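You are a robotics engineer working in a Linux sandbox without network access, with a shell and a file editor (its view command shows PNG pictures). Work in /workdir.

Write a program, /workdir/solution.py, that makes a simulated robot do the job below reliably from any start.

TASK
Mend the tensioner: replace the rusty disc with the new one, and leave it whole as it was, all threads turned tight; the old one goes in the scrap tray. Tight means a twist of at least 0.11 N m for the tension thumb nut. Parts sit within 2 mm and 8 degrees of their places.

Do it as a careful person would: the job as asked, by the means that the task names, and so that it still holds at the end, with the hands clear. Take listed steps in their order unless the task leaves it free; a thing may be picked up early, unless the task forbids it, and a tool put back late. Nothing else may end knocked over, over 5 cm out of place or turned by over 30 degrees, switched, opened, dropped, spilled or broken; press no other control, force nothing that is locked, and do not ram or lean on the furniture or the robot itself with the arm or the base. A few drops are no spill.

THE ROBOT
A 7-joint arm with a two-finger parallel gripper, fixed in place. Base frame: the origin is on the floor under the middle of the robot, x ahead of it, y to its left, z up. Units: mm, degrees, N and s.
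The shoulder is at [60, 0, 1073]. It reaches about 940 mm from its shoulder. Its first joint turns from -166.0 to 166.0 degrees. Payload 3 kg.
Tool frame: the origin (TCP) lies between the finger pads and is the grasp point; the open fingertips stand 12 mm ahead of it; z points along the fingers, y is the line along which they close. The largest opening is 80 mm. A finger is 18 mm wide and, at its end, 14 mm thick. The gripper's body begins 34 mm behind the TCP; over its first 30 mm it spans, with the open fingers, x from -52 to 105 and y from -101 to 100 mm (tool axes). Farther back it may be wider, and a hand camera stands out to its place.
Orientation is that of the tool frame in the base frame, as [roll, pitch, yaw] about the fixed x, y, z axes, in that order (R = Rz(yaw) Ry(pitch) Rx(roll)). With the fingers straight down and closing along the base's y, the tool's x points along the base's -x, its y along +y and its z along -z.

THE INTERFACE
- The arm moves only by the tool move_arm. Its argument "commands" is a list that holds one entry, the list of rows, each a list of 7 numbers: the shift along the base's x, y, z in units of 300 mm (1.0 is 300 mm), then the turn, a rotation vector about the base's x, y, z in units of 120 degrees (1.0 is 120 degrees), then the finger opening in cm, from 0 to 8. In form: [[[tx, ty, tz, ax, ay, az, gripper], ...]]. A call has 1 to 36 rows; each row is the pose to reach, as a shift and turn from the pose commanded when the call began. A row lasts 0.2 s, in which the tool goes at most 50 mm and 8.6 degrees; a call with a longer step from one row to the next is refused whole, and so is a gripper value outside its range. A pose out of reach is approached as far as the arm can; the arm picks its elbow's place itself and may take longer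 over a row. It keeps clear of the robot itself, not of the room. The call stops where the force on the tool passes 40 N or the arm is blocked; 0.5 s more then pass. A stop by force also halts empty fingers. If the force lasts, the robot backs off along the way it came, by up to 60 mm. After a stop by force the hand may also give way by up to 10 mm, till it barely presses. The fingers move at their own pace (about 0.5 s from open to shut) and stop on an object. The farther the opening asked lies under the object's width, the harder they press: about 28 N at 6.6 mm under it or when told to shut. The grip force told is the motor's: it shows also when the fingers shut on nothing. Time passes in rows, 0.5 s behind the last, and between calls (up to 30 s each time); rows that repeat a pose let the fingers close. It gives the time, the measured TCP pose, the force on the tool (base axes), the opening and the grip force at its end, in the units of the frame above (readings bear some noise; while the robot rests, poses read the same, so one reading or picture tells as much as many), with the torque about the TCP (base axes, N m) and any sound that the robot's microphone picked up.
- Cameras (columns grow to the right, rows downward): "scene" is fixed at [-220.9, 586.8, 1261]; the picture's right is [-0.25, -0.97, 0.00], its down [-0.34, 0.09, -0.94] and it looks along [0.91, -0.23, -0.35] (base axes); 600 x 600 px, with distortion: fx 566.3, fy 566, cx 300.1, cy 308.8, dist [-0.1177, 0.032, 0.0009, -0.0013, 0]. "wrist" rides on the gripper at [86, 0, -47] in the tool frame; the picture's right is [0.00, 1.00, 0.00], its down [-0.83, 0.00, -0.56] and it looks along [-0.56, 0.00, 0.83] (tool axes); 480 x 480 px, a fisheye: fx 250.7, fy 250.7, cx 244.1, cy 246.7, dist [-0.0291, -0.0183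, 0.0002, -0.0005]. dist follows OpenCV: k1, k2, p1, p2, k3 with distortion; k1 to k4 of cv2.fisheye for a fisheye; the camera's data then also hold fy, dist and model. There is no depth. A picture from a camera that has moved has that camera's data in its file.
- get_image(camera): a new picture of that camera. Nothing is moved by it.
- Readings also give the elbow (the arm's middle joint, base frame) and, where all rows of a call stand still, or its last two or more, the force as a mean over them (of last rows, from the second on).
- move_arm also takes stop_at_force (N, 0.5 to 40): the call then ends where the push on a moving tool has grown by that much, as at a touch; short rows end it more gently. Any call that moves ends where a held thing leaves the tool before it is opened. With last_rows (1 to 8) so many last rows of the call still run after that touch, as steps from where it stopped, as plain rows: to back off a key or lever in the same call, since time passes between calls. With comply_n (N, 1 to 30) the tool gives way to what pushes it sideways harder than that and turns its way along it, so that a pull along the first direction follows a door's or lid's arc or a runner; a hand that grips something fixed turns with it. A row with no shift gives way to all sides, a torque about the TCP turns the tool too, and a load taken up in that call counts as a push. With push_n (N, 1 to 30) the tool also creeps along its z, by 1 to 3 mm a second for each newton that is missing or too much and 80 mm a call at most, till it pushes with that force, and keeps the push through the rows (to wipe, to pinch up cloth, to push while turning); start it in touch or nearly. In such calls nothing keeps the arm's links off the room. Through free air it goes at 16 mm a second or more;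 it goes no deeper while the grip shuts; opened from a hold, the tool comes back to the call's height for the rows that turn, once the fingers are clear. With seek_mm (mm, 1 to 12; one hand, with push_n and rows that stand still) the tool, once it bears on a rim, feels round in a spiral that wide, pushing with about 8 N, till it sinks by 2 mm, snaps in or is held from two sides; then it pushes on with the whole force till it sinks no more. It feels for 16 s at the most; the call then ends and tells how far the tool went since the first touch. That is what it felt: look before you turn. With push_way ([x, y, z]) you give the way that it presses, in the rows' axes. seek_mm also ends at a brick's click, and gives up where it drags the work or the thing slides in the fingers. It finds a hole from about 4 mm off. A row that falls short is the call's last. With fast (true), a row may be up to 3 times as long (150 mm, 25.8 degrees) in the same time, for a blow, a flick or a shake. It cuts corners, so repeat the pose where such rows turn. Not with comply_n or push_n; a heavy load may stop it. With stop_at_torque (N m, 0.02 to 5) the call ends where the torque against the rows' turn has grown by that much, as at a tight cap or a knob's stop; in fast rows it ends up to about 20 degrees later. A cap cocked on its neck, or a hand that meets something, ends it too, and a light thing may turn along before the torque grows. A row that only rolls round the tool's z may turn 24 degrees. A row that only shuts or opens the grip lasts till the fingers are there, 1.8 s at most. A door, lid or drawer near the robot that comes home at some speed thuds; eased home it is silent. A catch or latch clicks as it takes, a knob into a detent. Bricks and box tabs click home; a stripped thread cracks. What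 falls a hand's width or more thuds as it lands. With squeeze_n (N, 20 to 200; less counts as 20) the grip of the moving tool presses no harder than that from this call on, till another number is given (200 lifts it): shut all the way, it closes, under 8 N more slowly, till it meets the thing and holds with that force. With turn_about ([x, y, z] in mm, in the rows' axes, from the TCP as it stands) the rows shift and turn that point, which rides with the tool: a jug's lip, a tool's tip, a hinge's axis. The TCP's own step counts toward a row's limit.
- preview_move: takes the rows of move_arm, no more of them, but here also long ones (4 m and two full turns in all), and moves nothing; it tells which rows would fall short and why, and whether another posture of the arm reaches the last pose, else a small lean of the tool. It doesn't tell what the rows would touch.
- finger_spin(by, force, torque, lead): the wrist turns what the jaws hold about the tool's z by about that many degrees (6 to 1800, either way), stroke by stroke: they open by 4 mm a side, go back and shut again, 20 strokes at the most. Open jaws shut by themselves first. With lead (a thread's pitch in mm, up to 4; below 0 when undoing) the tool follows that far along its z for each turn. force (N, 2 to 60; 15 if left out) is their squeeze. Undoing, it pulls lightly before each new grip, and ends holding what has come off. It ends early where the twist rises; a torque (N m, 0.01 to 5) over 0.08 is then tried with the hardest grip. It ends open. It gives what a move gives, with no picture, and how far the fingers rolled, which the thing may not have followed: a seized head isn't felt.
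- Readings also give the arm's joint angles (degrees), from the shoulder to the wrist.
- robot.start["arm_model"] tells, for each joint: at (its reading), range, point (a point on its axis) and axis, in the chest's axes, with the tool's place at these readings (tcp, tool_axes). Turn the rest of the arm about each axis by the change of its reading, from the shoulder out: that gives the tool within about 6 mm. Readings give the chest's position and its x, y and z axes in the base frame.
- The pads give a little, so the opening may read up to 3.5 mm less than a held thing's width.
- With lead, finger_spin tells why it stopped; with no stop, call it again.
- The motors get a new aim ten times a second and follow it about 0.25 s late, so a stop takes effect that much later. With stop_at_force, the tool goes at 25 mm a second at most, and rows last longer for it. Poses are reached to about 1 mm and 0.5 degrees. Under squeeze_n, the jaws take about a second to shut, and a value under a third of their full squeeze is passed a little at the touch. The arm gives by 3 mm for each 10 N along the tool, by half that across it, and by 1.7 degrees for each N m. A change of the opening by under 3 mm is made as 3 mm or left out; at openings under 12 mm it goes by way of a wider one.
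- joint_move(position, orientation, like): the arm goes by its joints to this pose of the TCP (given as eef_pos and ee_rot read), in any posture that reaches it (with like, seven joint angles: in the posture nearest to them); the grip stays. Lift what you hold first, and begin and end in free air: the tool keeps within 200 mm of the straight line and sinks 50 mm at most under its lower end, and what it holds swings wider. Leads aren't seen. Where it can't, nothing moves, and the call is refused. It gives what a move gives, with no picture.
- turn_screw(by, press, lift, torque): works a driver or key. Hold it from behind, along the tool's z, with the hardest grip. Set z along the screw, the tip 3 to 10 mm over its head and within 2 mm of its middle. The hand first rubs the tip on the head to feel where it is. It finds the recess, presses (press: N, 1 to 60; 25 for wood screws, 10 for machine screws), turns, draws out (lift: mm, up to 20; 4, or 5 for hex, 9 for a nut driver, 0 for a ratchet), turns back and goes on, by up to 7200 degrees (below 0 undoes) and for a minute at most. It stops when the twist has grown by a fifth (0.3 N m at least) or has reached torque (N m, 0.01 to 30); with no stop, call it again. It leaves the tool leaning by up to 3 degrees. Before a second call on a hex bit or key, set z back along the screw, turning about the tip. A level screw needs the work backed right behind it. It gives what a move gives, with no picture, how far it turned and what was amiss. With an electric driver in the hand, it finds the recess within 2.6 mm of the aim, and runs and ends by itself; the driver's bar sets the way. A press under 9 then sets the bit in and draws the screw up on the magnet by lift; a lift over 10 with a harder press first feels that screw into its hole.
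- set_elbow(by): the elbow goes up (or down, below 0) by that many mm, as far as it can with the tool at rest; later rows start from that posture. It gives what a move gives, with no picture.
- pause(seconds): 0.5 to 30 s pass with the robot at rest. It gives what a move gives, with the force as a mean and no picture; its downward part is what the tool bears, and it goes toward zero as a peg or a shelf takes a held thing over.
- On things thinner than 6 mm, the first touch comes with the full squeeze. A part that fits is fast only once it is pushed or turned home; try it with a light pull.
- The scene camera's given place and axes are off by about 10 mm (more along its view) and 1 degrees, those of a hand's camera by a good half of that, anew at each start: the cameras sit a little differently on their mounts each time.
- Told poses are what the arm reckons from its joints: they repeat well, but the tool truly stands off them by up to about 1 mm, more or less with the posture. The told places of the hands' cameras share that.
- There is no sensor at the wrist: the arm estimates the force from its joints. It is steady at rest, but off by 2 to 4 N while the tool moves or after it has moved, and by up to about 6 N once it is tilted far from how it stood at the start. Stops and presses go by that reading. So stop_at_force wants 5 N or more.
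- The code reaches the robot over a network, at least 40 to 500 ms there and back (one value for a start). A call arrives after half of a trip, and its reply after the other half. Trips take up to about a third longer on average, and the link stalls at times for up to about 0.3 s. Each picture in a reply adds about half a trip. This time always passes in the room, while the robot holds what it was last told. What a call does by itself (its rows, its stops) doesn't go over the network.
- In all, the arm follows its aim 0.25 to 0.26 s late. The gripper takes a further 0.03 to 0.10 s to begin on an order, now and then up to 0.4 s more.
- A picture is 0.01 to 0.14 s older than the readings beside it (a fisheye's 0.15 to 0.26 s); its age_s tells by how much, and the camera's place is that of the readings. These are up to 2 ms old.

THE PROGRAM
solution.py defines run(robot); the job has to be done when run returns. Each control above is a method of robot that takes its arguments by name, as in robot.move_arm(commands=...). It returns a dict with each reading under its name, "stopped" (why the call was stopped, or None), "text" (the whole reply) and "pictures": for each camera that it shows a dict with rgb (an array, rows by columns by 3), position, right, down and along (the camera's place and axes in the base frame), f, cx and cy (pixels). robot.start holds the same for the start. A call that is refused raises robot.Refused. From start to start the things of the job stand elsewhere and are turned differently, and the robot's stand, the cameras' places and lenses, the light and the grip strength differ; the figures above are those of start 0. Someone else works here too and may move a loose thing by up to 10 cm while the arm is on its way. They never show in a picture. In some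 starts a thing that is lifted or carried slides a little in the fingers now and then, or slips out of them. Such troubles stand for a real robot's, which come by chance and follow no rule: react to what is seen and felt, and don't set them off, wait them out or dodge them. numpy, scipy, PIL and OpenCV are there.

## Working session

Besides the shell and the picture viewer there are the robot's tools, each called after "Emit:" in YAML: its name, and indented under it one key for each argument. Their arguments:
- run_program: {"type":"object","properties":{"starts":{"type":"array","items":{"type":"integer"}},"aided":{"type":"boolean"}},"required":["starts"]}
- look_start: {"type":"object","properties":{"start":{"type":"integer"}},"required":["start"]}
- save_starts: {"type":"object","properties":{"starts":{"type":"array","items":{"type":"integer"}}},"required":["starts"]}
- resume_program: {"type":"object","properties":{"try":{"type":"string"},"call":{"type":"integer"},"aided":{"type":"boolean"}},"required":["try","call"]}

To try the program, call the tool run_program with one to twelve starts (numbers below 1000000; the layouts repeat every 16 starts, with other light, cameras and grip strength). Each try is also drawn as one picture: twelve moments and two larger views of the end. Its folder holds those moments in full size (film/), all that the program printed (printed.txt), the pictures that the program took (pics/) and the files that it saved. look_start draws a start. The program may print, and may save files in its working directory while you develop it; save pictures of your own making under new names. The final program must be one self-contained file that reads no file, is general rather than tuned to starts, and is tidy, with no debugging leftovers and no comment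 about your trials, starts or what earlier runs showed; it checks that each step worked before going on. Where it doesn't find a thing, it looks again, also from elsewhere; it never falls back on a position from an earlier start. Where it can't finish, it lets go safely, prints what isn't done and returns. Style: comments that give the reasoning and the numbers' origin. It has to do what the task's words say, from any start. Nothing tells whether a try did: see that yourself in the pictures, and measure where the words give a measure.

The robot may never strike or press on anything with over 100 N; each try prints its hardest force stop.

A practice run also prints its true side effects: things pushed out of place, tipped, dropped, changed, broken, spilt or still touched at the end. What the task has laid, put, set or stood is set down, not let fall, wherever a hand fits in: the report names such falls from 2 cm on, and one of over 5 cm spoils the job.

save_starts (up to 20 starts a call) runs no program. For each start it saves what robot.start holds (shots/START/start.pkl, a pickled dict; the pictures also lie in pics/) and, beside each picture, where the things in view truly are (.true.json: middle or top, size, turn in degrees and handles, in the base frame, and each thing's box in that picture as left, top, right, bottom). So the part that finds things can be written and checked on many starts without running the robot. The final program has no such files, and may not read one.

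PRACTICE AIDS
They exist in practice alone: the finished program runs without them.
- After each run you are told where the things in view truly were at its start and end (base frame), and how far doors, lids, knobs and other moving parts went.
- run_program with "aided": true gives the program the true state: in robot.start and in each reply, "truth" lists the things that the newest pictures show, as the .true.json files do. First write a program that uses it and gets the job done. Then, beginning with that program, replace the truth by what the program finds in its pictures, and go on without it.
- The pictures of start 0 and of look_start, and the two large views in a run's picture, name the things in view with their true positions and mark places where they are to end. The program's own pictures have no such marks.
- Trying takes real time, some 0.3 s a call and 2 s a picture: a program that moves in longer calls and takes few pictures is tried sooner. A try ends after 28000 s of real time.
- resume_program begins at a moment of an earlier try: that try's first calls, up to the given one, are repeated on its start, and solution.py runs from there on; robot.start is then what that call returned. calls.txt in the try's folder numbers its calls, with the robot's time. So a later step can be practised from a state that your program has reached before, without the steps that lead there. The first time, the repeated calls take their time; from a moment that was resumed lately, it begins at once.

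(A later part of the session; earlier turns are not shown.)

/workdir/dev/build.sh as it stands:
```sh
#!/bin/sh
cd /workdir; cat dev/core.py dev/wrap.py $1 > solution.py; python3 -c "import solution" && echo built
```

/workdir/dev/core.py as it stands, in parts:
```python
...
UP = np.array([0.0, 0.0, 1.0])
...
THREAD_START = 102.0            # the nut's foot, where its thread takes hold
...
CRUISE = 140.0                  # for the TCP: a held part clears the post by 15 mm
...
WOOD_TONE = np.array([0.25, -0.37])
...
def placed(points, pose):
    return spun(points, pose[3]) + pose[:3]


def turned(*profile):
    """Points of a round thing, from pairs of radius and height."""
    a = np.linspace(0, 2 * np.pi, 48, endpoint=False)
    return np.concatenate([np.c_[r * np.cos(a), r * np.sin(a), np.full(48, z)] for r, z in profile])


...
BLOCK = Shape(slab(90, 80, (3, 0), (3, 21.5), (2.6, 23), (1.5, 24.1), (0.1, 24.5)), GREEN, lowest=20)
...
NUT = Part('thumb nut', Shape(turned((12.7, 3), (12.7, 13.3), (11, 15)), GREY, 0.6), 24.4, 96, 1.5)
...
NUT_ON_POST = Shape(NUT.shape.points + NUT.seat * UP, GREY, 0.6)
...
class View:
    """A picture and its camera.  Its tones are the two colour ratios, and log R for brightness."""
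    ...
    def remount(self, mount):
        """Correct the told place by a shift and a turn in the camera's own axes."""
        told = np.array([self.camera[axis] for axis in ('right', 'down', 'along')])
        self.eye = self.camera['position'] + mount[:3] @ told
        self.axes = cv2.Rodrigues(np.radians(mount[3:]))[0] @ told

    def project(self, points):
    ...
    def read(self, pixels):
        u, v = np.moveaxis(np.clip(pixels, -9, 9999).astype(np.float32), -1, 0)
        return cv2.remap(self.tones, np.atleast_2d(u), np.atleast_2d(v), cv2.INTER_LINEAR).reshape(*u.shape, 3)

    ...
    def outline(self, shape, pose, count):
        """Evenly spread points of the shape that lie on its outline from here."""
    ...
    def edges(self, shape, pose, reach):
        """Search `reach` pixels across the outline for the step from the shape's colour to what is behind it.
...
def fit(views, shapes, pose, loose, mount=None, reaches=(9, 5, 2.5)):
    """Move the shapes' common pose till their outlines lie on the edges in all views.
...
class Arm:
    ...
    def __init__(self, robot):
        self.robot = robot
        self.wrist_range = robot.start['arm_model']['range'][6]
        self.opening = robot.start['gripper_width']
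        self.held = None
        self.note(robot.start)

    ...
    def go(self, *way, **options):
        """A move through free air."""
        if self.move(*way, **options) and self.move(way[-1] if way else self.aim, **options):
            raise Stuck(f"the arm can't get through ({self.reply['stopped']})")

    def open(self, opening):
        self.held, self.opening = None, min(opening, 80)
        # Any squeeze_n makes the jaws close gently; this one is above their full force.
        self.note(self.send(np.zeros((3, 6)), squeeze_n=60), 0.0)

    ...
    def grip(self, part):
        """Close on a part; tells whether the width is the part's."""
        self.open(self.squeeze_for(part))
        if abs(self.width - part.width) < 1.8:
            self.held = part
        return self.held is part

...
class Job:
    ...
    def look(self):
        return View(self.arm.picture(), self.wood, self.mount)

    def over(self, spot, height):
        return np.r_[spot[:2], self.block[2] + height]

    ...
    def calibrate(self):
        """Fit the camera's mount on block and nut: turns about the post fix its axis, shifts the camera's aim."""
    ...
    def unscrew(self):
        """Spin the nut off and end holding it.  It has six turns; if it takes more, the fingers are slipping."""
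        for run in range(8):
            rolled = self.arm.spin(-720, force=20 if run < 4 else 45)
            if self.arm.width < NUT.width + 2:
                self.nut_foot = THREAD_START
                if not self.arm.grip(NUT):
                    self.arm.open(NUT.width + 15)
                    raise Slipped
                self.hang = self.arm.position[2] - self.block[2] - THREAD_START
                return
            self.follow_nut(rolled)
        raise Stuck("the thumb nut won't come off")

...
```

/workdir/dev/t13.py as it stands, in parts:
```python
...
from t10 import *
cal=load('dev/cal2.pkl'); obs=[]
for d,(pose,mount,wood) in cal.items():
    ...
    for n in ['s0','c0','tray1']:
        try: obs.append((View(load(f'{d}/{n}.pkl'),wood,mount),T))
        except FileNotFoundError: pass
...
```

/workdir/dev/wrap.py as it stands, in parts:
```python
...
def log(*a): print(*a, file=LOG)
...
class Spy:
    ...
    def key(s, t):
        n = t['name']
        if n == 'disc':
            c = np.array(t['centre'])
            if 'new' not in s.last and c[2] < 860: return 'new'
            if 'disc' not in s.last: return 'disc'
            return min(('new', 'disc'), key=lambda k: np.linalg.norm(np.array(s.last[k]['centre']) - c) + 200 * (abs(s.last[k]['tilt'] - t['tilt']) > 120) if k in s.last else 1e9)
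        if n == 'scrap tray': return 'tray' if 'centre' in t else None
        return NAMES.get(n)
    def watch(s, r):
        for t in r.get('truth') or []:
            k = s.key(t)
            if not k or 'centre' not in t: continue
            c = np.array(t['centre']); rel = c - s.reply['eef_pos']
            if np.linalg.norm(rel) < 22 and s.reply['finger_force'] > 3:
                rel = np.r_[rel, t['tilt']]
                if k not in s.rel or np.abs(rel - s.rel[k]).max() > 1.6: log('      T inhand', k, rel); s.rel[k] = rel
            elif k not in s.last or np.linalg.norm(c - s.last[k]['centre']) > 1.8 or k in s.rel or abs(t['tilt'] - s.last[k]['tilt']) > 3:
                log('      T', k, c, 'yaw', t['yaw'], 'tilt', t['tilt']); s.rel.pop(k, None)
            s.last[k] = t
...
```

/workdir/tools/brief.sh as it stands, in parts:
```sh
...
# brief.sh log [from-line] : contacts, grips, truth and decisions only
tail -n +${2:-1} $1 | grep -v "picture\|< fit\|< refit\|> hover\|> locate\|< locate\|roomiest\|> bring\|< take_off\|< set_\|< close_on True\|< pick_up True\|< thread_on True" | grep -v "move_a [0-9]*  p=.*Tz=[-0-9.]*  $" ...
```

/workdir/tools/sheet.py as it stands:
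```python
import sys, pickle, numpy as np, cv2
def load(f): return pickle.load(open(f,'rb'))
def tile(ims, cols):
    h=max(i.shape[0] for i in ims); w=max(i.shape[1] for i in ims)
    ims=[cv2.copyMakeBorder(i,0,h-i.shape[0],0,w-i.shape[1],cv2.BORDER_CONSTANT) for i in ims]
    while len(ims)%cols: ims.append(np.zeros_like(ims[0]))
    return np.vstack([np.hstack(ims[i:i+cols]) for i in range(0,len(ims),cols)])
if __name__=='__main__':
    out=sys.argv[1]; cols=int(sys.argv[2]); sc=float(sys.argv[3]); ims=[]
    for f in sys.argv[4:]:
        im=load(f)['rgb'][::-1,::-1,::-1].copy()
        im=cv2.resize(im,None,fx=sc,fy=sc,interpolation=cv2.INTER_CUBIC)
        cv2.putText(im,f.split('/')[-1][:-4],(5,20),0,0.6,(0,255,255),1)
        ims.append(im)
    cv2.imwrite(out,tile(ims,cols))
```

```bash
cd /workdir && grep -v " T \|picture" runs/015_start10/log.txt > /tmp/l.txt; grep -n "fit" /tmp/l.txt | sed -n '17,18p;35,36p' | cut -c1-150; echo; awk '/thread_on thumb/{f=1} f' /tmp/l.txt | grep -v "fit" | sed -e "s/{'stop_at_force': 7.0}/G/; s/{'squeeze_n': 60}/J/; s/ move_a / /; s/{'by.*}//; s/^ *//" | cut -c1-150 | head -36
```

```text
27:  < fit ([575.5 432.9 820.  134.9] [ 2.7 -0.2 -4.8  0.5  0.3 -0.5] 0.74)
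35:  < fit ([575.7 433.8 819.8 134.8] [ 2.8  0.7 -3.5  0.5  0.3 -0.4] 0.42)
63:  < fit ([575.5 432.9 820.  135. ] [ 2.8  0.1 -4.4  0.5  0.4 -0.4] 0.72)
71:  < fit ([575.7 433.8 819.8 134.9] [ 2.7  0.7 -3.3  0.4  0.3 -0.3] 0.52)

> thread_on thumb nut
> hover_over_post
#315 t=639.1 10  p=[575.5, 432.3, 960.0] r=[179.7, 0.0, -134.0] w=24.3 F=[0.1, 0.5, -0.1] Tz=-0.11  
#318 t=641.3 2  p=[574.7, 433.7, 946.2] r=[-179.9, 0.1, -134.1] w=24.3 F=[0.6, 0.8, 0.1] Tz=-0.01  
#319 t=643.6 8 G p=[574.8, 434.1, 934.5] r=[-179.9, 0.1, -134.0] w=24.3 F=[0.6, 0.7, 0.4] Tz=0.06  stopped in row 8: the force on the tool changed by 
#320 t=645.1 3 J p=[575.0, 433.7, 934.5] r=[-179.9, 0.1, -134.1] w=36.5 F=[0.3, -0.8, 0.6] Tz=0.01  
< thread_on True
#321 t=646.1 2  p=[575.9, 432.4, 935.5] r=[-179.9, 0.1, -134.0] w=36.5 F=[0.5, -0.4, 0.8] Tz=0.09  
> tighten
#322 t=694.7 finger   p=[575.3, 434.0, 939.6] r=[179.8, 0.0, -134.7] w=38.4 F=[0.5, 0.6, -0.2] Tz=0.02 720.0 
#323 t=696.1 4  p=[575.1, 433.8, 933.0] r=[179.8, 0.0, -134.7] w=38.4 F=[0.4, -0.4, -0.2] Tz=0.0  
#324 t=744.6 finger   p=[574.9, 433.9, 937.8] r=[179.1, -0.3, -135.1] w=38.4 F=[0.2, -1.1, -0.9] Tz=-0.03 720.0 
#325 t=745.9 4  p=[574.7, 433.4, 930.5] r=[180.0, -0.1, -135.1] w=38.4 F=[1.1, 0.2, -0.6] Tz=0.05  
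#326 t=793.8 finger   p=[575.3, 434.1, 935.3] r=[179.2, 0.1, -135.4] w=38.4 F=[0.4, 1.0, -0.4] Tz=0.07 720.0 
#327 t=795.2 4  p=[574.8, 433.7, 929.4] r=[179.9, 0.0, -135.4] w=38.4 F=[1.1, 0.2, 0.0] Tz=0.04  
#328 t=806.4 finger   p=[574.7, 433.9, 928.5] r=[-179.9, -0.1, -147.3] w=38.6 F=[-0.1, -0.2, 0.6] Tz=-0.1 2.0 the twist at the wrist rose to the torqu
#329 t=807.4 2  p=[574.8, 433.8, 929.6] r=[-179.9, -0.1, -147.3] w=38.6 F=[-0.4, 0.2, 0.6] Tz=-0.11  
> twist_borne
#330 t=809.2 3 J p=[575.3, 434.1, 929.7] r=[-179.9, -0.1, -147.3] w=24.3 F=[0.0, 3.2, 0.7] Tz=0.03  
#331 t=810.0 1  p=[575.3, 434.0, 929.8] r=[-179.9, 0.0, -150.8] w=24.3 F=[1.3, 3.4, 0.1] Tz=0.21  
#332 t=811.6 3 J p=[575.2, 434.1, 929.8] r=[-179.9, 0.1, -150.8] w=36.5 F=[0.2, 0.2, 0.1] Tz=0.05  
< twist_borne 0.16
> twist_borne
#333 t=813.0 3 J p=[575.3, 434.0, 929.8] r=[-179.9, 0.1, -150.8] w=24.3 F=[0.0, -0.4, 1.0] Tz=0.05  
#334 t=813.7 1  p=[575.2, 434.0, 929.8] r=[-179.8, 0.1, -154.5] w=24.3 F=[1.2, 2.8, 0.5] Tz=0.06  
#335 t=815.1 3 J p=[575.3, 432.9, 929.8] r=[-179.8, 0.1, -155.0] w=36.5 F=[0.6, 0.6, 0.3] Tz=0.09  
< twist_borne -0.03
> twist_borne
#336 t=816.5 3 J p=[574.4, 433.8, 929.9] r=[179.9, -0.3, -154.9] w=24.3 F=[-1.7, 0.0, 1.5] Tz=0.09  
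#337 t=817.2 1  p=[574.5, 433.8, 929.9] r=[180.0, -0.2, -158.8] w=24.3 F=[-3.1, -3.0, 2.1] Tz=0.38  
#338 t=818.6 3 J p=[575.2, 433.5, 929.6] r=[-180.0, -0.2, -159.4] w=36.5 F=[-0.7, -1.3, -0.3] Tz=0.05  
< twist_borne 0.33
< tighten True
#339 t=819.6 2  p=[575.6, 433.6, 959.9] r=[179.9, 0.0, -159.9] w=36.5 F=[-0.1, 0.5, 0.0] Tz=0.13  
> hover_over_post
#340 t=821.0 4  p=[575.3, 432.8, 959.2] r=[179.9, -0.3, -134.5] w=36.5 F=[-0.3, 0.9, 0.4] Tz=0.07  
```

```bash
cd /workdir && export OMP_NUM_THREADS=1 OPENBLAS_NUM_THREADS=1 && ls runs/015_start10/pics | head -5; cat runs/015_start10/pics/*_wrist.json | head -c 500; echo; grep -h "^spin" runs/014_start*/log.txt | cut -c1-45 | awk '{printf "%s %s | ", $2, $5} NR%9==0{print ""}' | head
```

```text
000_scene.json
000_scene.png
000_wrist.json
000_wrist.png
005_wrist.json
{"position": [325.7, -11.1, 1232.2], "right": [-0.0072, 1.0, 0.0049], "down": [0.8282, 0.0032, 0.5603], "along": [0.5603, 0.0081, -0.8282], "f": 250.7, "cx": 244.1, "cy": 246.7, "fy": 250.7, "dist": [-0.0291, -0.0183, 0.0002, -0.0005], "model": "fisheye", "age_s": 0.235}{"position": [509.4, 331.9, 1202.7], "right": [-0.5912, 0.8065, 0.001], "down": [0.6687, 0.4895, 0.5597], "along": [0.4509, 0.3316, -0.8287], "f": 250.7, "cx": 244.1, "cy": 246.7, "fy": 250.7, "dist": [-0.0291, -0.0183, 0.0002, -
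1010.0 933.5] | 1910.0 930.4] | 2192.0 929.4] | 990.0 935.4] | 2070.0 929.5] | 2156.0 928.7] | 1000.0 931.4] | 2080.0 929.4] | 2188.0 928.5] | 
990.0 932.6] | 1890.0 929.7] | 2176.0 929.2] | 1010.0 931.3] | 1010.0 932.5] | 1000.0 932.6] | 1000.0 932.1] | 990.0 933.8] | 990.0 932.3] | 
1010.0 932.8] | 1910.0 929.1] | 2160.0 929.9] | 1000.0 932.6] | 1900.0 928.6] | 2182.0 929.2] | 990.0 930.8] | 990.0 931.8] | 1000.0 933.8] | 
2080.0 929.2] | 2188.0 929.3] | 
```

```bash
cd /workdir && export OMP_NUM_THREADS=1 OPENBLAS_NUM_THREADS=1 && cat > dev/util.py <<'EOF'
import sys; sys.path.insert(0,'dev'); sys.path.insert(0,'tools')
from core import *
import pickle,glob,time,json,re
from sheet import tile,load
np.set_printoptions(precision=2,suppress=True,linewidth=200)
def pics(d): return sorted(glob.glob(f'{d}/pics/*_wrist.png'))
def pic(f):
    p=json.load(open(f[:-4]+'.json')); p['rgb']=cv2.imread(f)[...,::-1].copy()
    for k in ('position','right','down','along'): p[k]=np.array(p[k])
    return p
def draw(v,shapes,pose,reach=3,sc=1,half=None,gamma=1):
    im=cv2.resize(v.camera['rgb'][...,::-1].copy(),None,fx=sc,fy=sc,interpolation=cv2.INTER_CUBIC); im=(255*(im/255.)**gamma).astype(np.uint8)
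    for shape in shapes:
        for p in v.project(placed(v.outline(shape,pose,72),pose)): cv2.circle(im,tuple(((p+.5)*sc).astype(int)),1,(0,255,255),-1)
        for p in v.edges(shape,pose,reach)[1]: cv2.circle(im,tuple(((p+.5)*sc).astype(int)),1,(255,0,255),-1)
    if half:
        k=(np.mean([v.project(placed(s.points,pose)).mean(0) for s in shapes],0)*sc).astype(int); im=cv2.copyMakeBorder(im,half,half,half,half,0)[k[1]:k[1]+2*half,k[0]:k[0]+2*half]
    return im[::-1,::-1].copy()
def wood_of(v,pose):
    around=v.read(v.project(turned((70,0),(85,0),(100,0))+pose[:3]))[:,:2]; return WOOD_TONE+np.median(around[np.linalg.norm(around,axis=1)<.2],0)
EOF
cat > dev/t12.py <<'EOF'
from util import *
F=pics('runs/015_start10'); pose=np.array([575.7,433.8,819.8,134.9]); mount=np.array([2.7,.7,-3.3,.4,.3,-.3])
wood=wood_of(View(pic(F[1])),pose); V=[View(pic(f),wood,mount) for f in F[1:9]]
pb,mb,m=fit(V,[BLOCK],pose,[1,1,0,1],mount,(4,2.5)); print('block',pb,mb,m)
for v in V:
    b,_,m=fit([v],[BLOCK],pb,[1,1,0,1],reaches=(4,2.5)); b2,_,m2=fit([v],[NUT_ON_POST],pb,[1,1,0,0],reaches=(7,4,2.5)); print((b-pb)[[0,1,3]],round(m,2),(b2-pb)[:2],round(m2,2))
cv2.imwrite('view/b.png',tile([draw(V[i],[BLOCK,NUT_ON_POST],pb,4,3,290,.6) for i in (3,4,5,7)],2))
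EOF
python3 dev/t12.py
```

```text
block [575.48 432.92 819.8  134.94] [ 2.59 -0.19 -4.54  0.52  0.32 -0.52] 0.72
[0.1  0.15 0.11] 0.86 [-0.17  0.18] 0.96
[-0.24 -0.23 -0.13] 0.86 [-0.37 -0.06] 0.89
[-0.46 -0.27 -0.22] 0.8 [0.73 2.1 ] 0.81
[-0.07  0.75 -0.26] 0.72 [1.15 2.85] 0.92
[ 0.28 -0.37  0.01] 0.76 [1.1 0.3] 0.85
[ 0.5   0.03 -0.26] 0.75 [-0.36  0.61] 0.85
[ 0.15 -0.1  -0.07] 0.74 [-0.07 -0.24] 0.9
[ 0.12  0.12 -0.15] 0.78 [-0.01  0.43] 0.9
```

View /workdir/view/b.png

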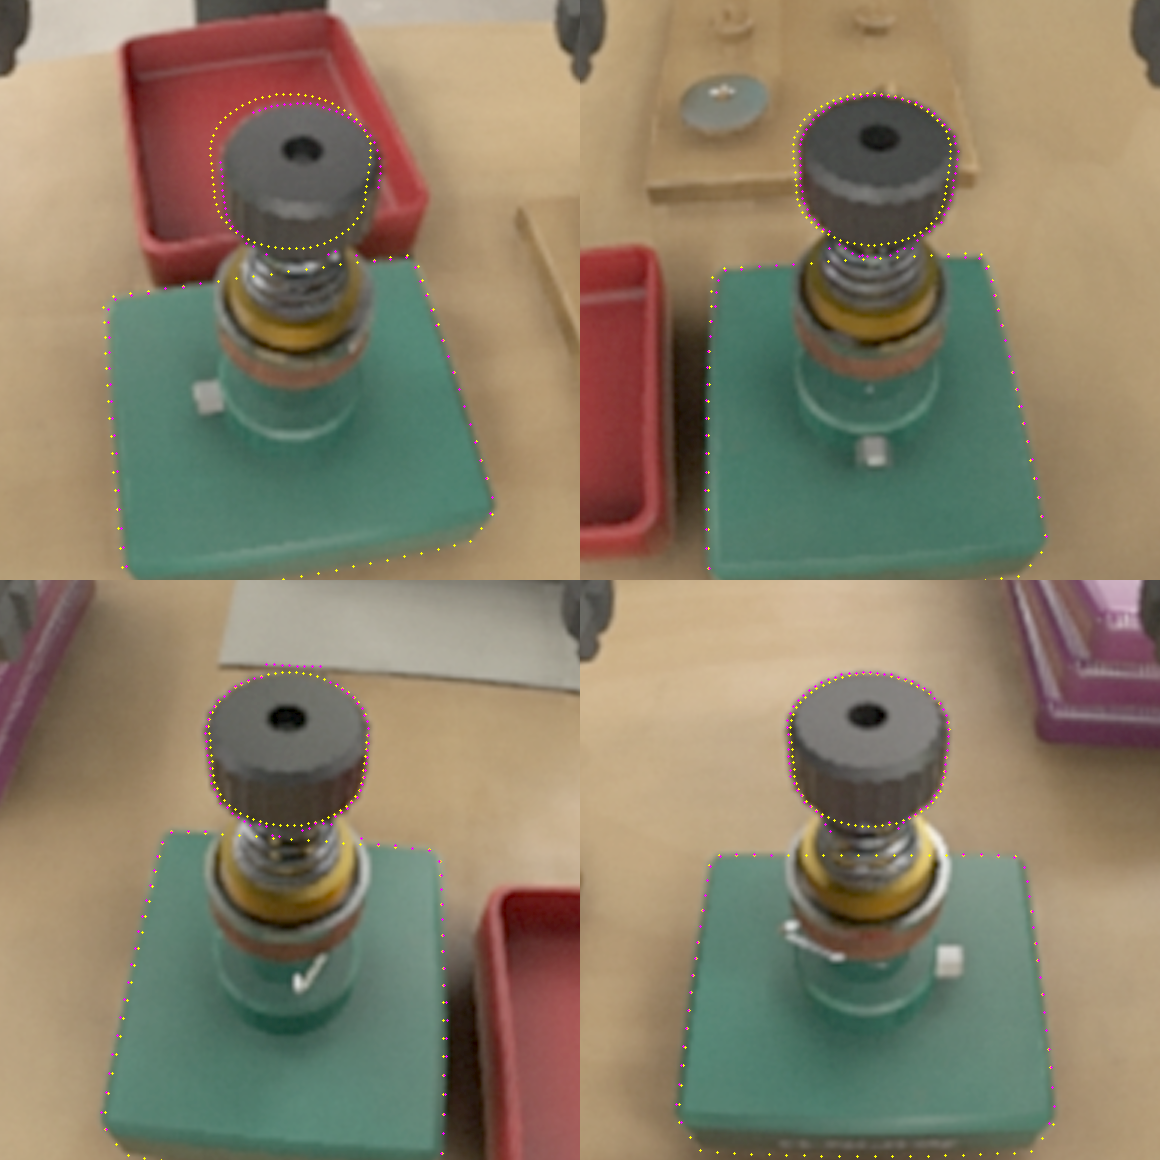

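```bash
cd /workdir && export OMP_NUM_THREADS=1 OPENBLAS_NUM_THREADS=1 && cat > dev/t11.py <<'EOF'
from util import *
cal=load('dev/cal2.pkl'); sets=[]
F=pics('runs/015_start10'); pose=np.array([575.7,433.8,819.8,134.9]); mount=np.array([2.7,.7,-3.3,.4,.3,-.3]); wood=wood_of(View(pic(F[1])),pose)
sets+=[('10a',[pic(f) for f in F[1:9]],pose,mount,wood),('10b',[pic(f) for f in F[9:17]],pose,mount,wood)]
for d,(pose,mount,wood) in cal.items(): sets.append((d[14:],[load(f'{d}/{n}.pkl') for n in ['s0','c0','c5','c4','c3','c2','s1','c1']],pose,mount,wood))
for name,ps,pose,mount,wood in sets:
    views=[View(p,wood,mount) for p in ps]
    M=[(v,k,*v.edges(s,pose,4)) for v in views for k,s in enumerate([BLOCK,NUT_ON_POST])]
    def res(x,split=False):
        for v in views: v.remount(x[3:9])
        ps=np.r_[x[:2],pose[2],x[2]]; R=cv2.Rodrigues(np.radians([x[9],x[10],0]))[0]; c=ps[:3]+105*UP
        r=[np.sum((v.project((placed(p,ps)-c)@R.T+c)-f)*n,1) for v,k,p,f,n,_ in M]
        return r if split else np.concatenate(r+[x[3:6]/20,x[6:9]/2,x[9:]*W])
    out=[]
    for W in (1000,.1):
        x=least_squares(res,np.r_[pose[:2],pose[3],mount,0,0],loss='cauchy',f_scale=.7).x
        r=res(x,True); out+=[np.array([1.48*np.median(np.abs(np.concatenate(r[k::2]))) for k in(0,1)])]
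    print(name,*out,'tilt',x[9:],'post shift',x[:2]-pose[:2],'mount',x[3:9]-mount)
EOF
python3 dev/t11.py
```

```text
10a [0.55 0.56] [0.56 0.59] tilt [-0.41  0.09] post shift [-0.08  0.07] mount [ 0.29  0.4  -0.24 -0.07  0.04 -0.14]
10b [0.65 0.6 ] [0.54 0.6 ] tilt [-0.46  0.06] post shift [-0.07  0.09] mount [ 0.24  0.45  0.05 -0.12  0.04 -0.02]
1 [0.44 0.52] [0.35 0.52] tilt [-0.09 -0.17] post shift [-0.09  0.03] mount [ 0.    0.02 -0.06 -0.01 -0.    0.03]
11 [0.39 0.37] [0.38 0.35] tilt [-0.09 -0.13] post shift [-0.05  0.04] mount [-0.01  0.01 -0.05 -0.   -0.    0.02]
12 [0.35 0.47] [0.33 0.46] tilt [-0.11  0.01] post shift [0.01 0.05] mount [ 0.03  0.07  0.03 -0.02  0.01 -0.  ]
13 [0.4  0.39] [0.32 0.36] tilt [-0.04 -0.21] post shift [-0.08  0.02] mount [ 0.    0.04 -0.02 -0.01  0.    0.04]
14 [0.33 0.46] [0.33 0.46] tilt [-0.05 -0.11] post shift [-0.05  0.02] mount [ 0.04 -0.01 -0.01  0.01  0.02 -0.03]
15 [0.36 0.39] [0.38 0.41] tilt [-0.06 -0.06] post shift [-0.02  0.02] mount [ 0.01  0.06  0.01 -0.01  0.    0.01]
2 [0.32 0.41] [0.32 0.39] tilt [ 0.   -0.03] post shift [-0.02 -0.  ] mount [ 0.01  0.08 -0.   -0.02  0.    0.02]
4 [0.45 0.56] [0.46 0.55] tilt [-0.02 -0.12] post shift [-0.07  0.  ] mount [ 0.02  0.08  0.03 -0.01  0.01  0.  ]
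5 [0.34 0.44] [0.33 0.44] tilt [ 0.03 -0.01] post shift [-0.01 -0.02] mount [ 0.05  0.01  0.06  0.01  0.02 -0.03]
6 [0.37 0.43] [0.35 0.43] tilt [ 0.03 -0.06] post shift [-0.03 -0.01] mount [ 0.06 -0.    0.03  0.01  0.02 -0.02]
7 [0.4  0.44] [0.37 0.43] tilt [-0.11 -0.02] post shift [-0.02  0.05] mount [-0.    0.06  0.01 -0.02  0.   -0.  ]
9 [0.4  0.46] [0.36 0.43] tilt [-0.01 -0.12] post shift [-0.06 -0.  ] mount [ 0.03 -0.01 -0.02  0.01  0.01 -0.01]
3 [0.35 0.38] [0.36 0.38] tilt [-0.01  0.02] post shift [0.01 0.  ] mount [-0.05  0.07 -0.02 -0.02 -0.01  0.03]
8 [0.31 0.36] [0.3  0.36] tilt [-0.08 -0.09] post shift [-0.04  0.03] mount [ 0.01  0.03  0.   -0.    0.    0.01]
10 [0.93 0.82] [0.88 0.84] tilt [-0.43  0.07] post shift [-0.09  0.15] mount [-0.    0.36 -0.06 -0.12 -0.01  0.06]
```

```bash
cd /workdir && export OMP_NUM_THREADS=1 OPENBLAS_NUM_THREADS=1 && cat > dev/t12.py <<'EOF'
from util import *
for d,pose,mount,idx in [('runs/015_start10',[575.7,433.8,819.8,134.9],[2.7,.7,-3.3,.4,.3,-.3],range(1,9)),('runs/015_start14',[611.2,470.4,820.1,134.9],[-4.8,-.6,-.2,.1,.4,-.4],range(1,9))]:
    F=pics(d); pose=np.array(pose); mount=np.array(mount); wood=wood_of(View(pic(F[1])),pose)
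    for i in idx:
        v=View(pic(F[i]),wood,mount); e0,a0=v.eye.copy(),v.axes.copy(); x=np.zeros(6)
        for reach in (6,3,2):
            M=[v.edges(s,pose,reach) for s in (BLOCK,NUT_ON_POST)]
            def res(x):
                R=cv2.Rodrigues(np.radians(x[3:]))[0]; c=pose[:3]+105*UP
                v.eye=R@(e0-c)+c+x[:3]; v.axes=a0@R.T
                return np.concatenate([np.sum((v.project(placed(p,pose))-f)*n,1) for p,f,n,_ in M]+[x/5])
            o=least_squares(res,x,loss='cauchy',f_scale=reach/4); x=o.x; res(x)
        print(d[-7:],i,'shift at nut',x[:3],'rot',x[3:],round(1.48*np.median(abs(o.fun)),2))
EOF
python3 dev/t12.py
```

```text
start10 1 shift at nut [-0.4  -0.08  1.78] rot [ 0.17  0.17 -0.36] 0.17
start10 2 shift at nut [0.02 0.13 0.5 ] rot [ 0.29  0.07 -0.12] 0.2
start10 3 shift at nut [1.35 0.09 2.74] rot [ 1.17 -0.41 -0.32] 0.33
start10 4 shift at nut [ 1.13 -0.33  2.05] rot [ 1.04 -0.24 -0.46] 0.43
start10 5 shift at nut [ 0.04 -0.13  0.55] rot [ 0.54 -0.27 -0.31] 0.4
start10 6 shift at nut [ 0.75 -0.19 -1.08] rot [ 0.33  0.31 -0.15] 0.3
start10 7 shift at nut [ 0.34  0.13 -0.54] rot [ 0.01  0.15 -0.29] 0.17
start10 8 shift at nut [ 0.3   0.09 -0.33] rot [0.3  0.13 0.04] 0.24
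start14 1 shift at nut [-0.2   0.03  0.07] rot [-0.02  0.29  0.02] 0.2
start14 2 shift at nut [-0.05 -0.45  0.11] rot [0.06 0.19 0.08] 0.2
start14 3 shift at nut [0.35 0.47 0.62] rot [-0.01  0.18 -0.07] 0.18
start14 4 shift at nut [-0.11 -0.19 -0.34] rot [ 0.12 -0.04 -0.08] 0.26
start14 5 shift at nut [ 0.06 -0.11 -0.09] rot [-0.19 -0.06  0.02] 0.43
start14 6 shift at nut [ 0.28 -0.08 -0.41] rot [-0.01  0.18 -0.04] 0.27
start14 7 shift at nut [ 0.55 -0.23 -0.61] rot [-0.04  0.39 -0.25] 0.16
start14 8 shift at nut [ 0.14  0.23 -0.4 ] rot [-0.01  0.25  0.26] 0.28
```

```bash
cd /workdir && python3 - <<'EOF'
s=open('dev/core.py').read()
s=s.replace("self.opening = robot.start['gripper_width']","self.opening = min(robot.start['gripper_width'], 80)")
s=s.replace("""                self.hang = self.arm.position[2] - self.block[2] - THREAD_START
""","")
open('dev/core.py','w').write(s)
s=open('dev/wrap.py').read()
old=s[s.index("            c = np.array(t['centre'])\n            if 'new' not"):s.index("        if n == 'scrap tray'")]
s=s.replace(old,"            return 'new' if t['tilt'] > 90 else 'disc'\n")
s=s.replace("        for t in r.get('truth') or []:\n            k = s.key(t)\n            if not k or 'centre' not in t: continue","        done = set()\n        for t in r.get('truth') or []:\n            k = s.key(t)\n            if not k or 'centre' not in t: continue\n            if k in done: k += '2'\n            done.add(k)")
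s=s.replace("if np.linalg.norm(rel) < 22 and s.reply['finger_force'] > 3:","if np.linalg.norm(rel) < 13 and s.reply['finger_force'] > 3 and k not in ('tray', 'block'):")
open('dev/wrap.py','w').write(s)
EOF
cat > dev/exp_cal.py <<'EOF'

def real_run(robot):
    j = Job(robot); a = j.arm
    j.calibrate(); log('CAL', j.block, j.mount, j.wood)
    for turn in (0, -45, -90, -45, 0, 45, 90, 135, 170, 90, 0):
        a.go(j.over(j.block, CRUISE), yaw=j.yaw + turn); v = j.look()
        b = fit([v], [BLOCK], j.block, [1, 1, 0, 1])[0]; n = fit([v], [NUT_ON_POST], j.block, [1, 1, 0, 0], reaches=(7, 4, 2.5))[0]
        log('VIEW', turn, (b - j.block)[:2], (n - j.block)[:2], a.reply['joint angles'])
    for turn in (0, 90, 170, -85):
        a.go(j.over(j.block, CRUISE), yaw=j.yaw + turn); a.go(j.over(j.block, 112), step=10); p0 = a.position; f0 = np.array(a.reply['wrist_force'])
        a.grip(NUT); log('GRIP', turn, p0 - j.block[:3], a.position - j.block[:3], np.array(a.reply['wrist_force']) - f0); a.open(40)
        a.go(j.over(j.block, CRUISE), yaw=j.yaw); b = fit([j.look()], [BLOCK], j.block, [1, 1, 0, 1])[0]; log('GRIP   block moved', (b - j.block)[:2])
EOF
dev/build.sh dev/exp_cal.py
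```

```text
built
```

Emit:
run_program:
  starts: [10,26,42,20]
  aided: true

```text
start 10: the program ran to its end; ended at 131 s after 91 calls; force stops 0; side effects: none; picture: runs/016_start10/film.png
truly, at the start (base frame, mm): disc middle [462.0, 493.0, 842.0], turned -45.0 degrees; disc middle [576.0, 435.0, 889.0], turned -45.0 degrees; release washer middle [576.0, 435.0, 895.0], turned -45.0 degrees; beehive spring middle [576.0, 435.0, 907.0], turned -45.0 degrees; tension thumb nut middle [576.0, 435.0, 923.0], turned -45.0 degrees; rusty disc middle [576.0, 435.0, 884.0], turned -45.0 degrees; scrap tray top [494.0, 363.0, 824.0], turned -132.0 degrees
truly, at the end (base frame, mm): disc middle [462.0, 493.0, 842.0], turned -45.0 degrees; disc middle [576.0, 435.0, 889.0], turned -45.0 degrees; release washer middle [576.0, 435.0, 895.0], turned -45.0 degrees; beehive spring middle [576.0, 435.0, 907.0], turned -45.0 degrees; tension thumb nut middle [576.0, 435.0, 923.0], turned -45.0 degrees; rusty disc middle [576.0, 435.0, 884.0], turned -45.0 degrees; scrap tray top [494.0, 363.0, 824.0], turned -132.0 degrees; tensioner block middle [576.0, 435.0, 874.0], turned -45.0 degrees; scrap tray middle [494.0, 363.0, 832.0], turned -132.0 degrees; pegboard middle [442.0, 555.0, 833.0], turned -45.0 degrees; belt pack middle [813.0, 488.0, 875.0], turned -39.0 degrees; belt pack middle [813.0, 488.0, 853.0], turned -42.0 degrees; belt pack middle [813.0, 488.0, 831.0], turned -45.0 degrees; tensioner leaflet middle [795.0, 147.0, 953.0], turned -43.0 degrees; polythene tube middle [389.0, 742.0, 820.0], its own corners [[265.0, 725.0, 820.0], [371.0, 619.0, 820.0], [513.0, 760.0, 820.0], [407.0, 866.0, 820.0]], 100% lying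 open; belt pack middle [940.0, 361.0, 831.0], turned -49.0 degrees

start 26: the program ran to its end; ended at 169 s after 91 calls; force stops 0; side effects: none; picture: runs/016_start26/film.png
truly, at the start (base frame, mm): disc middle [462.0, 493.0, 842.0], turned -45.0 degrees; disc middle [576.0, 435.0, 889.0], turned -45.0 degrees; release washer middle [576.0, 435.0, 895.0], turned -45.0 degrees; beehive spring middle [576.0, 435.0, 907.0], turned -45.0 degrees; tension thumb nut middle [576.0, 435.0, 923.0], turned -45.0 degrees; rusty disc middle [576.0, 435.0, 884.0], turned -45.0 degrees; scrap tray top [494.0, 363.0, 824.0], turned -132.0 degrees; tensioner leaflet middle [795.0, 147.0, 953.0], turned -43.0 degrees
truly, at the end (base frame, mm): disc middle [462.0, 493.0, 842.0], turned -45.0 degrees; disc middle [576.0, 435.0, 889.0], turned -45.0 degrees; release washer middle [576.0, 435.0, 895.0], turned -45.0 degrees; beehive spring middle [576.0, 435.0, 907.0], turned -45.0 degrees; tension thumb nut middle [576.0, 435.0, 923.0], turned -45.0 degrees; rusty disc middle [576.0, 435.0, 884.0], turned -45.0 degrees; scrap tray top [494.0, 363.0, 824.0], turned -132.0 degrees; tensioner block middle [576.0, 435.0, 874.0], turned -45.0 degrees; scrap tray middle [494.0, 363.0, 832.0], turned -132.0 degrees; pegboard middle [442.0, 555.0, 833.0], turned -45.0 degrees; belt pack middle [813.0, 488.0, 875.0], turned -39.0 degrees; belt pack middle [813.0, 488.0, 853.0], turned -42.0 degrees; belt pack middle [813.0, 488.0, 831.0], turned -45.0 degrees; tensioner leaflet middle [795.0, 147.0, 953.0], turned -43.0 degrees; polythene tube middle [389.0, 742.0, 820.0], its own corners [[265.0, 725.0, 820.0], [371.0, 619.0, 820.0], [513.0, 760.0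, 820.0], [407.0, 866.0, 820.0]], 100% lying open; belt pack middle [940.0, 361.0, 831.0], turned -49.0 degrees

start 42: the program ran to its end; ended at 130 s after 91 calls; force stops 0; side effects: none; picture: runs/016_start42/film.png
truly, at the start (base frame, mm): disc middle [462.0, 493.0, 842.0], turned -45.0 degrees; disc middle [576.0, 435.0, 889.0], turned -45.0 degrees; release washer middle [576.0, 435.0, 895.0], turned -45.0 degrees; beehive spring middle [576.0, 435.0, 907.0], turned -45.0 degrees; tension thumb nut middle [576.0, 435.0, 923.0], turned -45.0 degrees; rusty disc middle [576.0, 435.0, 884.0], turned -45.0 degrees; scrap tray top [494.0, 363.0, 824.0], turned -132.0 degrees; scrap tray middle [494.0, 363.0, 832.0], turned -132.0 degrees; tensioner block middle [576.0, 435.0, 874.0], turned -45.0 degrees; pegboard middle [442.0, 555.0, 833.0], turned -45.0 degrees
truly, at the end (base frame, mm): disc middle [462.0, 493.0, 842.0], turned -45.0 degrees; disc middle [576.0, 435.0, 889.0], turned -45.0 degrees; release washer middle [576.0, 435.0, 895.0], turned -45.0 degrees; beehive spring middle [576.0, 435.0, 907.0], turned -45.0 degrees; tension thumb nut middle [576.0, 435.0, 923.0], turned -45.0 degrees; rusty disc middle [576.0, 435.0, 884.0], turned -45.0 degrees; scrap tray top [494.0, 363.0, 824.0], turned -132.0 degrees; tensioner block middle [576.0, 435.0, 874.0], turned -45.0 degrees; scrap tray middle [494.0, 363.0, 832.0], turned -132.0 degrees; pegboard middle [442.0, 555.0, 833.0], turned -45.0 degrees; belt pack middle [813.0, 488.0, 875.0], turned -39.0 degrees; belt pack middle [813.0, 488.0, 853.0], turned -42.0 degrees; belt pack middle [813.0, 488.0, 831.0], turned -45.0 degrees; tensioner leaflet middle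 [795.0, 147.0, 953.0], turned -43.0 degrees; polythene tube middle [389.0, 742.0, 820.0], its own corners [[265.0, 725.0, 820.0], [371.0, 619.0, 820.0], [513.0, 760.0, 820.0], [407.0, 866.0, 820.0]], 100% lying open; belt pack middle [940.0, 361.0, 831.0], turned -49.0 degrees

start 20: the program ran to its end; ended at 138 s after 91 calls; force stops 0; side effects: none; picture: runs/016_start20/film.png
truly, at the start (base frame, mm): disc middle [462.0, 564.0, 842.0], turned -45.0 degrees; disc middle [576.0, 506.0, 889.0], turned -45.0 degrees; release washer middle [576.0, 506.0, 895.0], turned -45.0 degrees; beehive spring middle [576.0, 506.0, 907.0], turned -45.0 degrees; tension thumb nut middle [576.0, 506.0, 923.0], turned -45.0 degrees; rusty disc middle [576.0, 506.0, 884.0], turned -45.0 degrees; scrap tray top [685.0, 406.0, 824.0], turned -71.0 degrees
truly, at the end (base frame, mm): disc middle [462.0, 564.0, 842.0], turned -45.0 degrees; disc middle [576.0, 506.0, 889.0], turned -45.0 degrees; release washer middle [576.0, 506.0, 895.0], turned -45.0 degrees; beehive spring middle [576.0, 506.0, 907.0], turned -45.0 degrees; tension thumb nut middle [576.0, 506.0, 923.0], turned -45.0 degrees; rusty disc middle [576.0, 506.0, 884.0], turned -45.0 degrees; scrap tray top [685.0, 406.0, 824.0], turned -71.0 degrees; tensioner block middle [576.0, 506.0, 874.0], turned -45.0 degrees; scrap tray middle [685.0, 406.0, 832.0], turned -71.0 degrees; pegboard middle [442.0, 626.0, 833.0], turned -45.0 degrees; belt pack middle [813.0, 559.0, 875.0], turned -39.0 degrees; belt pack middle [813.0, 559.0, 853.0], turned -42.0 degrees; belt pack middle [813.0, 559.0, 831.0], turned -45.0 degrees; polythene tube middle [389.0, 813.0, 820.0], its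 own corners [[265.0, 795.0, 820.0], [371.0, 689.0, 820.0], [513.0, 831.0, 820.0], [407.0, 937.0, 820.0]], 100% lying open; belt pack middle [940.0, 431.0, 831.0], turned -49.0 degrees
```

```bash
cd /workdir; for s in 10 26 42 20; do echo == $s; grep "^CAL\|^VIEW\|^GRIP" runs/016_start$s/log.txt | awk 'NR==1||NR==2||NR==4||NR==8||NR==9||NR==10||NR>=12' | sed 's/  */ /g' | cut -c1-130; done
```

```text
== 10
CAL [575.6 433.8 819.7 134.6] [ 3.2 0.7 -3.3 0.5 0.4 -0.5] [ 0.2 -0.4]
VIEW 0 [0.6 0.2] [0.2 0.4] [27.6, 29.0, 14.6, 95.5, -8.6, 56.7, -0.1]
VIEW -90 [ 1.1 -1. ] [ 0.2 -0.2] [39.7, 28.1, 0.5, 95.8, -0.2, 56.3, 85.0]
VIEW 90 [-0.6 -0.6] [ 0.3 -0.1] [15.0, 31.5, 29.6, 95.6, -17.7, 57.7, -85.1]
VIEW 135 [-0.8 -2.1] [0.7 0.1] [9.2, 33.6, 37.0, 95.3, -23.1, 58.9, -126.9]
VIEW 170 [-1. -0.7] [0.2 1.2] [4.7, 35.9, 42.9, 94.8, -27.4, 60.3, -159.4]
VIEW 0 [0.7 0.2] [0.3 0.5] [27.4, 28.8, 14.7, 95.9, -8.3, 56.4, -0.4]
GRIP 0 [ 0.4 0.1 112.1] [ -0.7 0.6 112. ] [-3.3 -0.4 0.5]
GRIP block moved [0.2 0.2]
GRIP 90 [ 0.2 -0.3 111.7] [ 0.5 -0. 111.7] [0.8 1.5 0.2]
GRIP block moved [0.3 0.1]
GRIP 170 [ 0.3 -0.5 112.2] [ -0.6 1. 112.1] [-1.3 2.1 -0.5]
GRIP block moved [ 0.3 -0.2]
GRIP -85 [ -0. 0.2 111.9] [ 0.2 0.6 111.9] [2.1 2. 0.3]
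GRIP block moved [ 0.3 -0. ]
== 26
CAL [575.8 434.4 820.1 135.3] [ 0. 0.2 -5.1 0. 0.1 0.2] [ 0.2 -0.4]
VIEW 0 [-0.1 -0.2] [-0.2 -0.1] [27.7, 29.0, 14.5, 95.6, -8.4, 56.5, 0.2]
VIEW -90 [-0.1 -0.3] [-0.2 0.2] [39.8, 28.0, 0.4, 95.9, -0.3, 56.0, 85.3]
VIEW 90 [-0.3 -0.1] [ 0.1 -0. ] [15.4, 31.5, 29.3, 95.3, -17.8, 57.9, -84.4]
VIEW 135 [-0.8 -0.9] [0.1 0.1] [9.5, 33.9, 36.8, 94.6, -22.8, 59.4, -126.5]
VIEW 170 [-0.9 -1.2] [-0.3 -0.4] [4.8, 35.8, 42.8, 94.8, -27.2, 60.1, -159.0]
VIEW 0 [-0.1 -0.3] [-0.3 -0.3] [27.5, 28.7, 14.7, 96.0, -8.3, 56.2, 0.4]
GRIP 0 [ -0.1 -0.1 112.2] [ -0. -0.2 112.5] [ 0.1 -0.6 1.5]
GRIP block moved [0.2 0. ]
GRIP 90 [ -0.6 0.3 111.7] [ 0.1 0.6 111.9] [2.9 1.3 0.3]
GRIP block moved [0.2 0. ]
GRIP 170 [ -0.5 -0. 111.2] [ -0.3 -0.2 111.4] [ 0.1 -0.7 0.8]
GRIP block moved [0.4 0.1]
GRIP -85 [ -0.2 -0.3 112. ] [ 0.2 0.4 112.2] [2.1 1.9 0.1]
GRIP block moved [0.1 0.1]
== 42
CAL [576.8 435.3 820. 134.8] [ 5.1 3.7 -11. 0.2 0.7 0.3] [ 0.3 -0.4]
VIEW 0 [0.4 0.1] [ 0.1 -0. ] [44.7, 28.3, -5.4, 95.6, 3.0, 56.1, -6.6]
VIEW -90 [0. 0.] [ 0. -0.1] [55.6, 29.5, -18.2, 95.5, 10.5, 56.6, 78.9]
VIEW 90 [ 0.2 -0.2] [ 0.5 -0.3] [32.6, 28.7, 8.9, 95.3, -5.4, 56.5, -91.5]
VIEW 135 [-0.4 -1.6] [ 0.4 -0.2] [25.8, 29.5, 16.9, 95.0, -9.9, 57.1, -133.8]
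VIEW 170 [-0.3 -0.6] [0.1 0.2] [20.6, 30.4, 23.1, 95.2, -13.7, 57.2, -166.5]
VIEW 0 [-0.1 -0.1] [-0.2 -0.1] [44.7, 28.3, -5.4, 95.6, 3.2, 56.1, -6.4]
GRIP 0 [ 0.2 -0.2 111.7] [ 0.3 0.1 112.1] [-1.1 -0.3 0.9]
GRIP block moved [ 0.2 -0.1]
GRIP 90 [ -0.4 -0.5 111.8] [ -0.4 -0.6 111.9] [-1.5 -1.4 0.9]
GRIP block moved [0.4 0.5]
GRIP 170 [ -0.4 0. 112. ] [ 0. -0.8 112.1] [ 0.2 -0.4 0.1]
GRIP block moved [0.2 0.2]
GRIP -85 [ -0.3 -0.2 112. ] [ -0.8 -0.7 112. ] [-2.7 -2.7 0.2]
GRIP block moved [ 0.2 -0.3]
== 20
CAL [576.4 504.8 819.9 134.7] [ 2.9 1.7 6.4 0.6 0.3 -0.6] [ 0.3 -0.4]
VIEW 0 [-0.1 -0.2] [-0.2 -0.1] [33.6, 38.1, 14.3, 80.7, -9.8, 62.4, 4.3]
VIEW -90 [ 0.4 -0.5] [ 0.2 -0.4] [44.8, 37.1, -0.7, 81.0, 0.5, 61.7, 88.9]
VIEW 90 [-0.9 0.5] [-0.2 -0. ] [22.8, 40.9, 29.2, 80.2, -20.7, 64.2, -80.5]
VIEW 135 [-0.6 0.2] [-0.3 -0.1] [17.9, 42.9, 36.3, 80.2, -26.4, 65.4, -122.4]
VIEW 170 [-0.4 -0.3] [-0.2 -0.1] [14.5, 45.0, 41.7, 79.8, -30.8, 66.6, -155.4]
VIEW 0 [-0. -0.1] [-0.3 -0.2] [34.1, 37.9, 13.6, 80.8, -9.3, 62.3, 4.1]
GRIP 0 [ -0.2 0. 112.4] [ 0.3 -0.5 112.3] [ 3.2 -0.3 -0.5]
GRIP block moved [-0.1 -0.2]
GRIP 90 [ -0. 0. 112.5] [ 0.1 0.1 112.5] [2. 2.1 0. ]
GRIP block moved [ 0.1 -0. ]
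GRIP 170 [ -0.2 -0.1 112.4] [ -0. -0.3 112.3] [-0.6 -1.5 0.2]
GRIP block moved [0.1 0.1]
GRIP -85 [ 0.3 -0.3 112.4] [ 0.5 -0.1 112.4] [-0.8 -0.9 0.9]
GRIP block moved [-0. -0.1]
```

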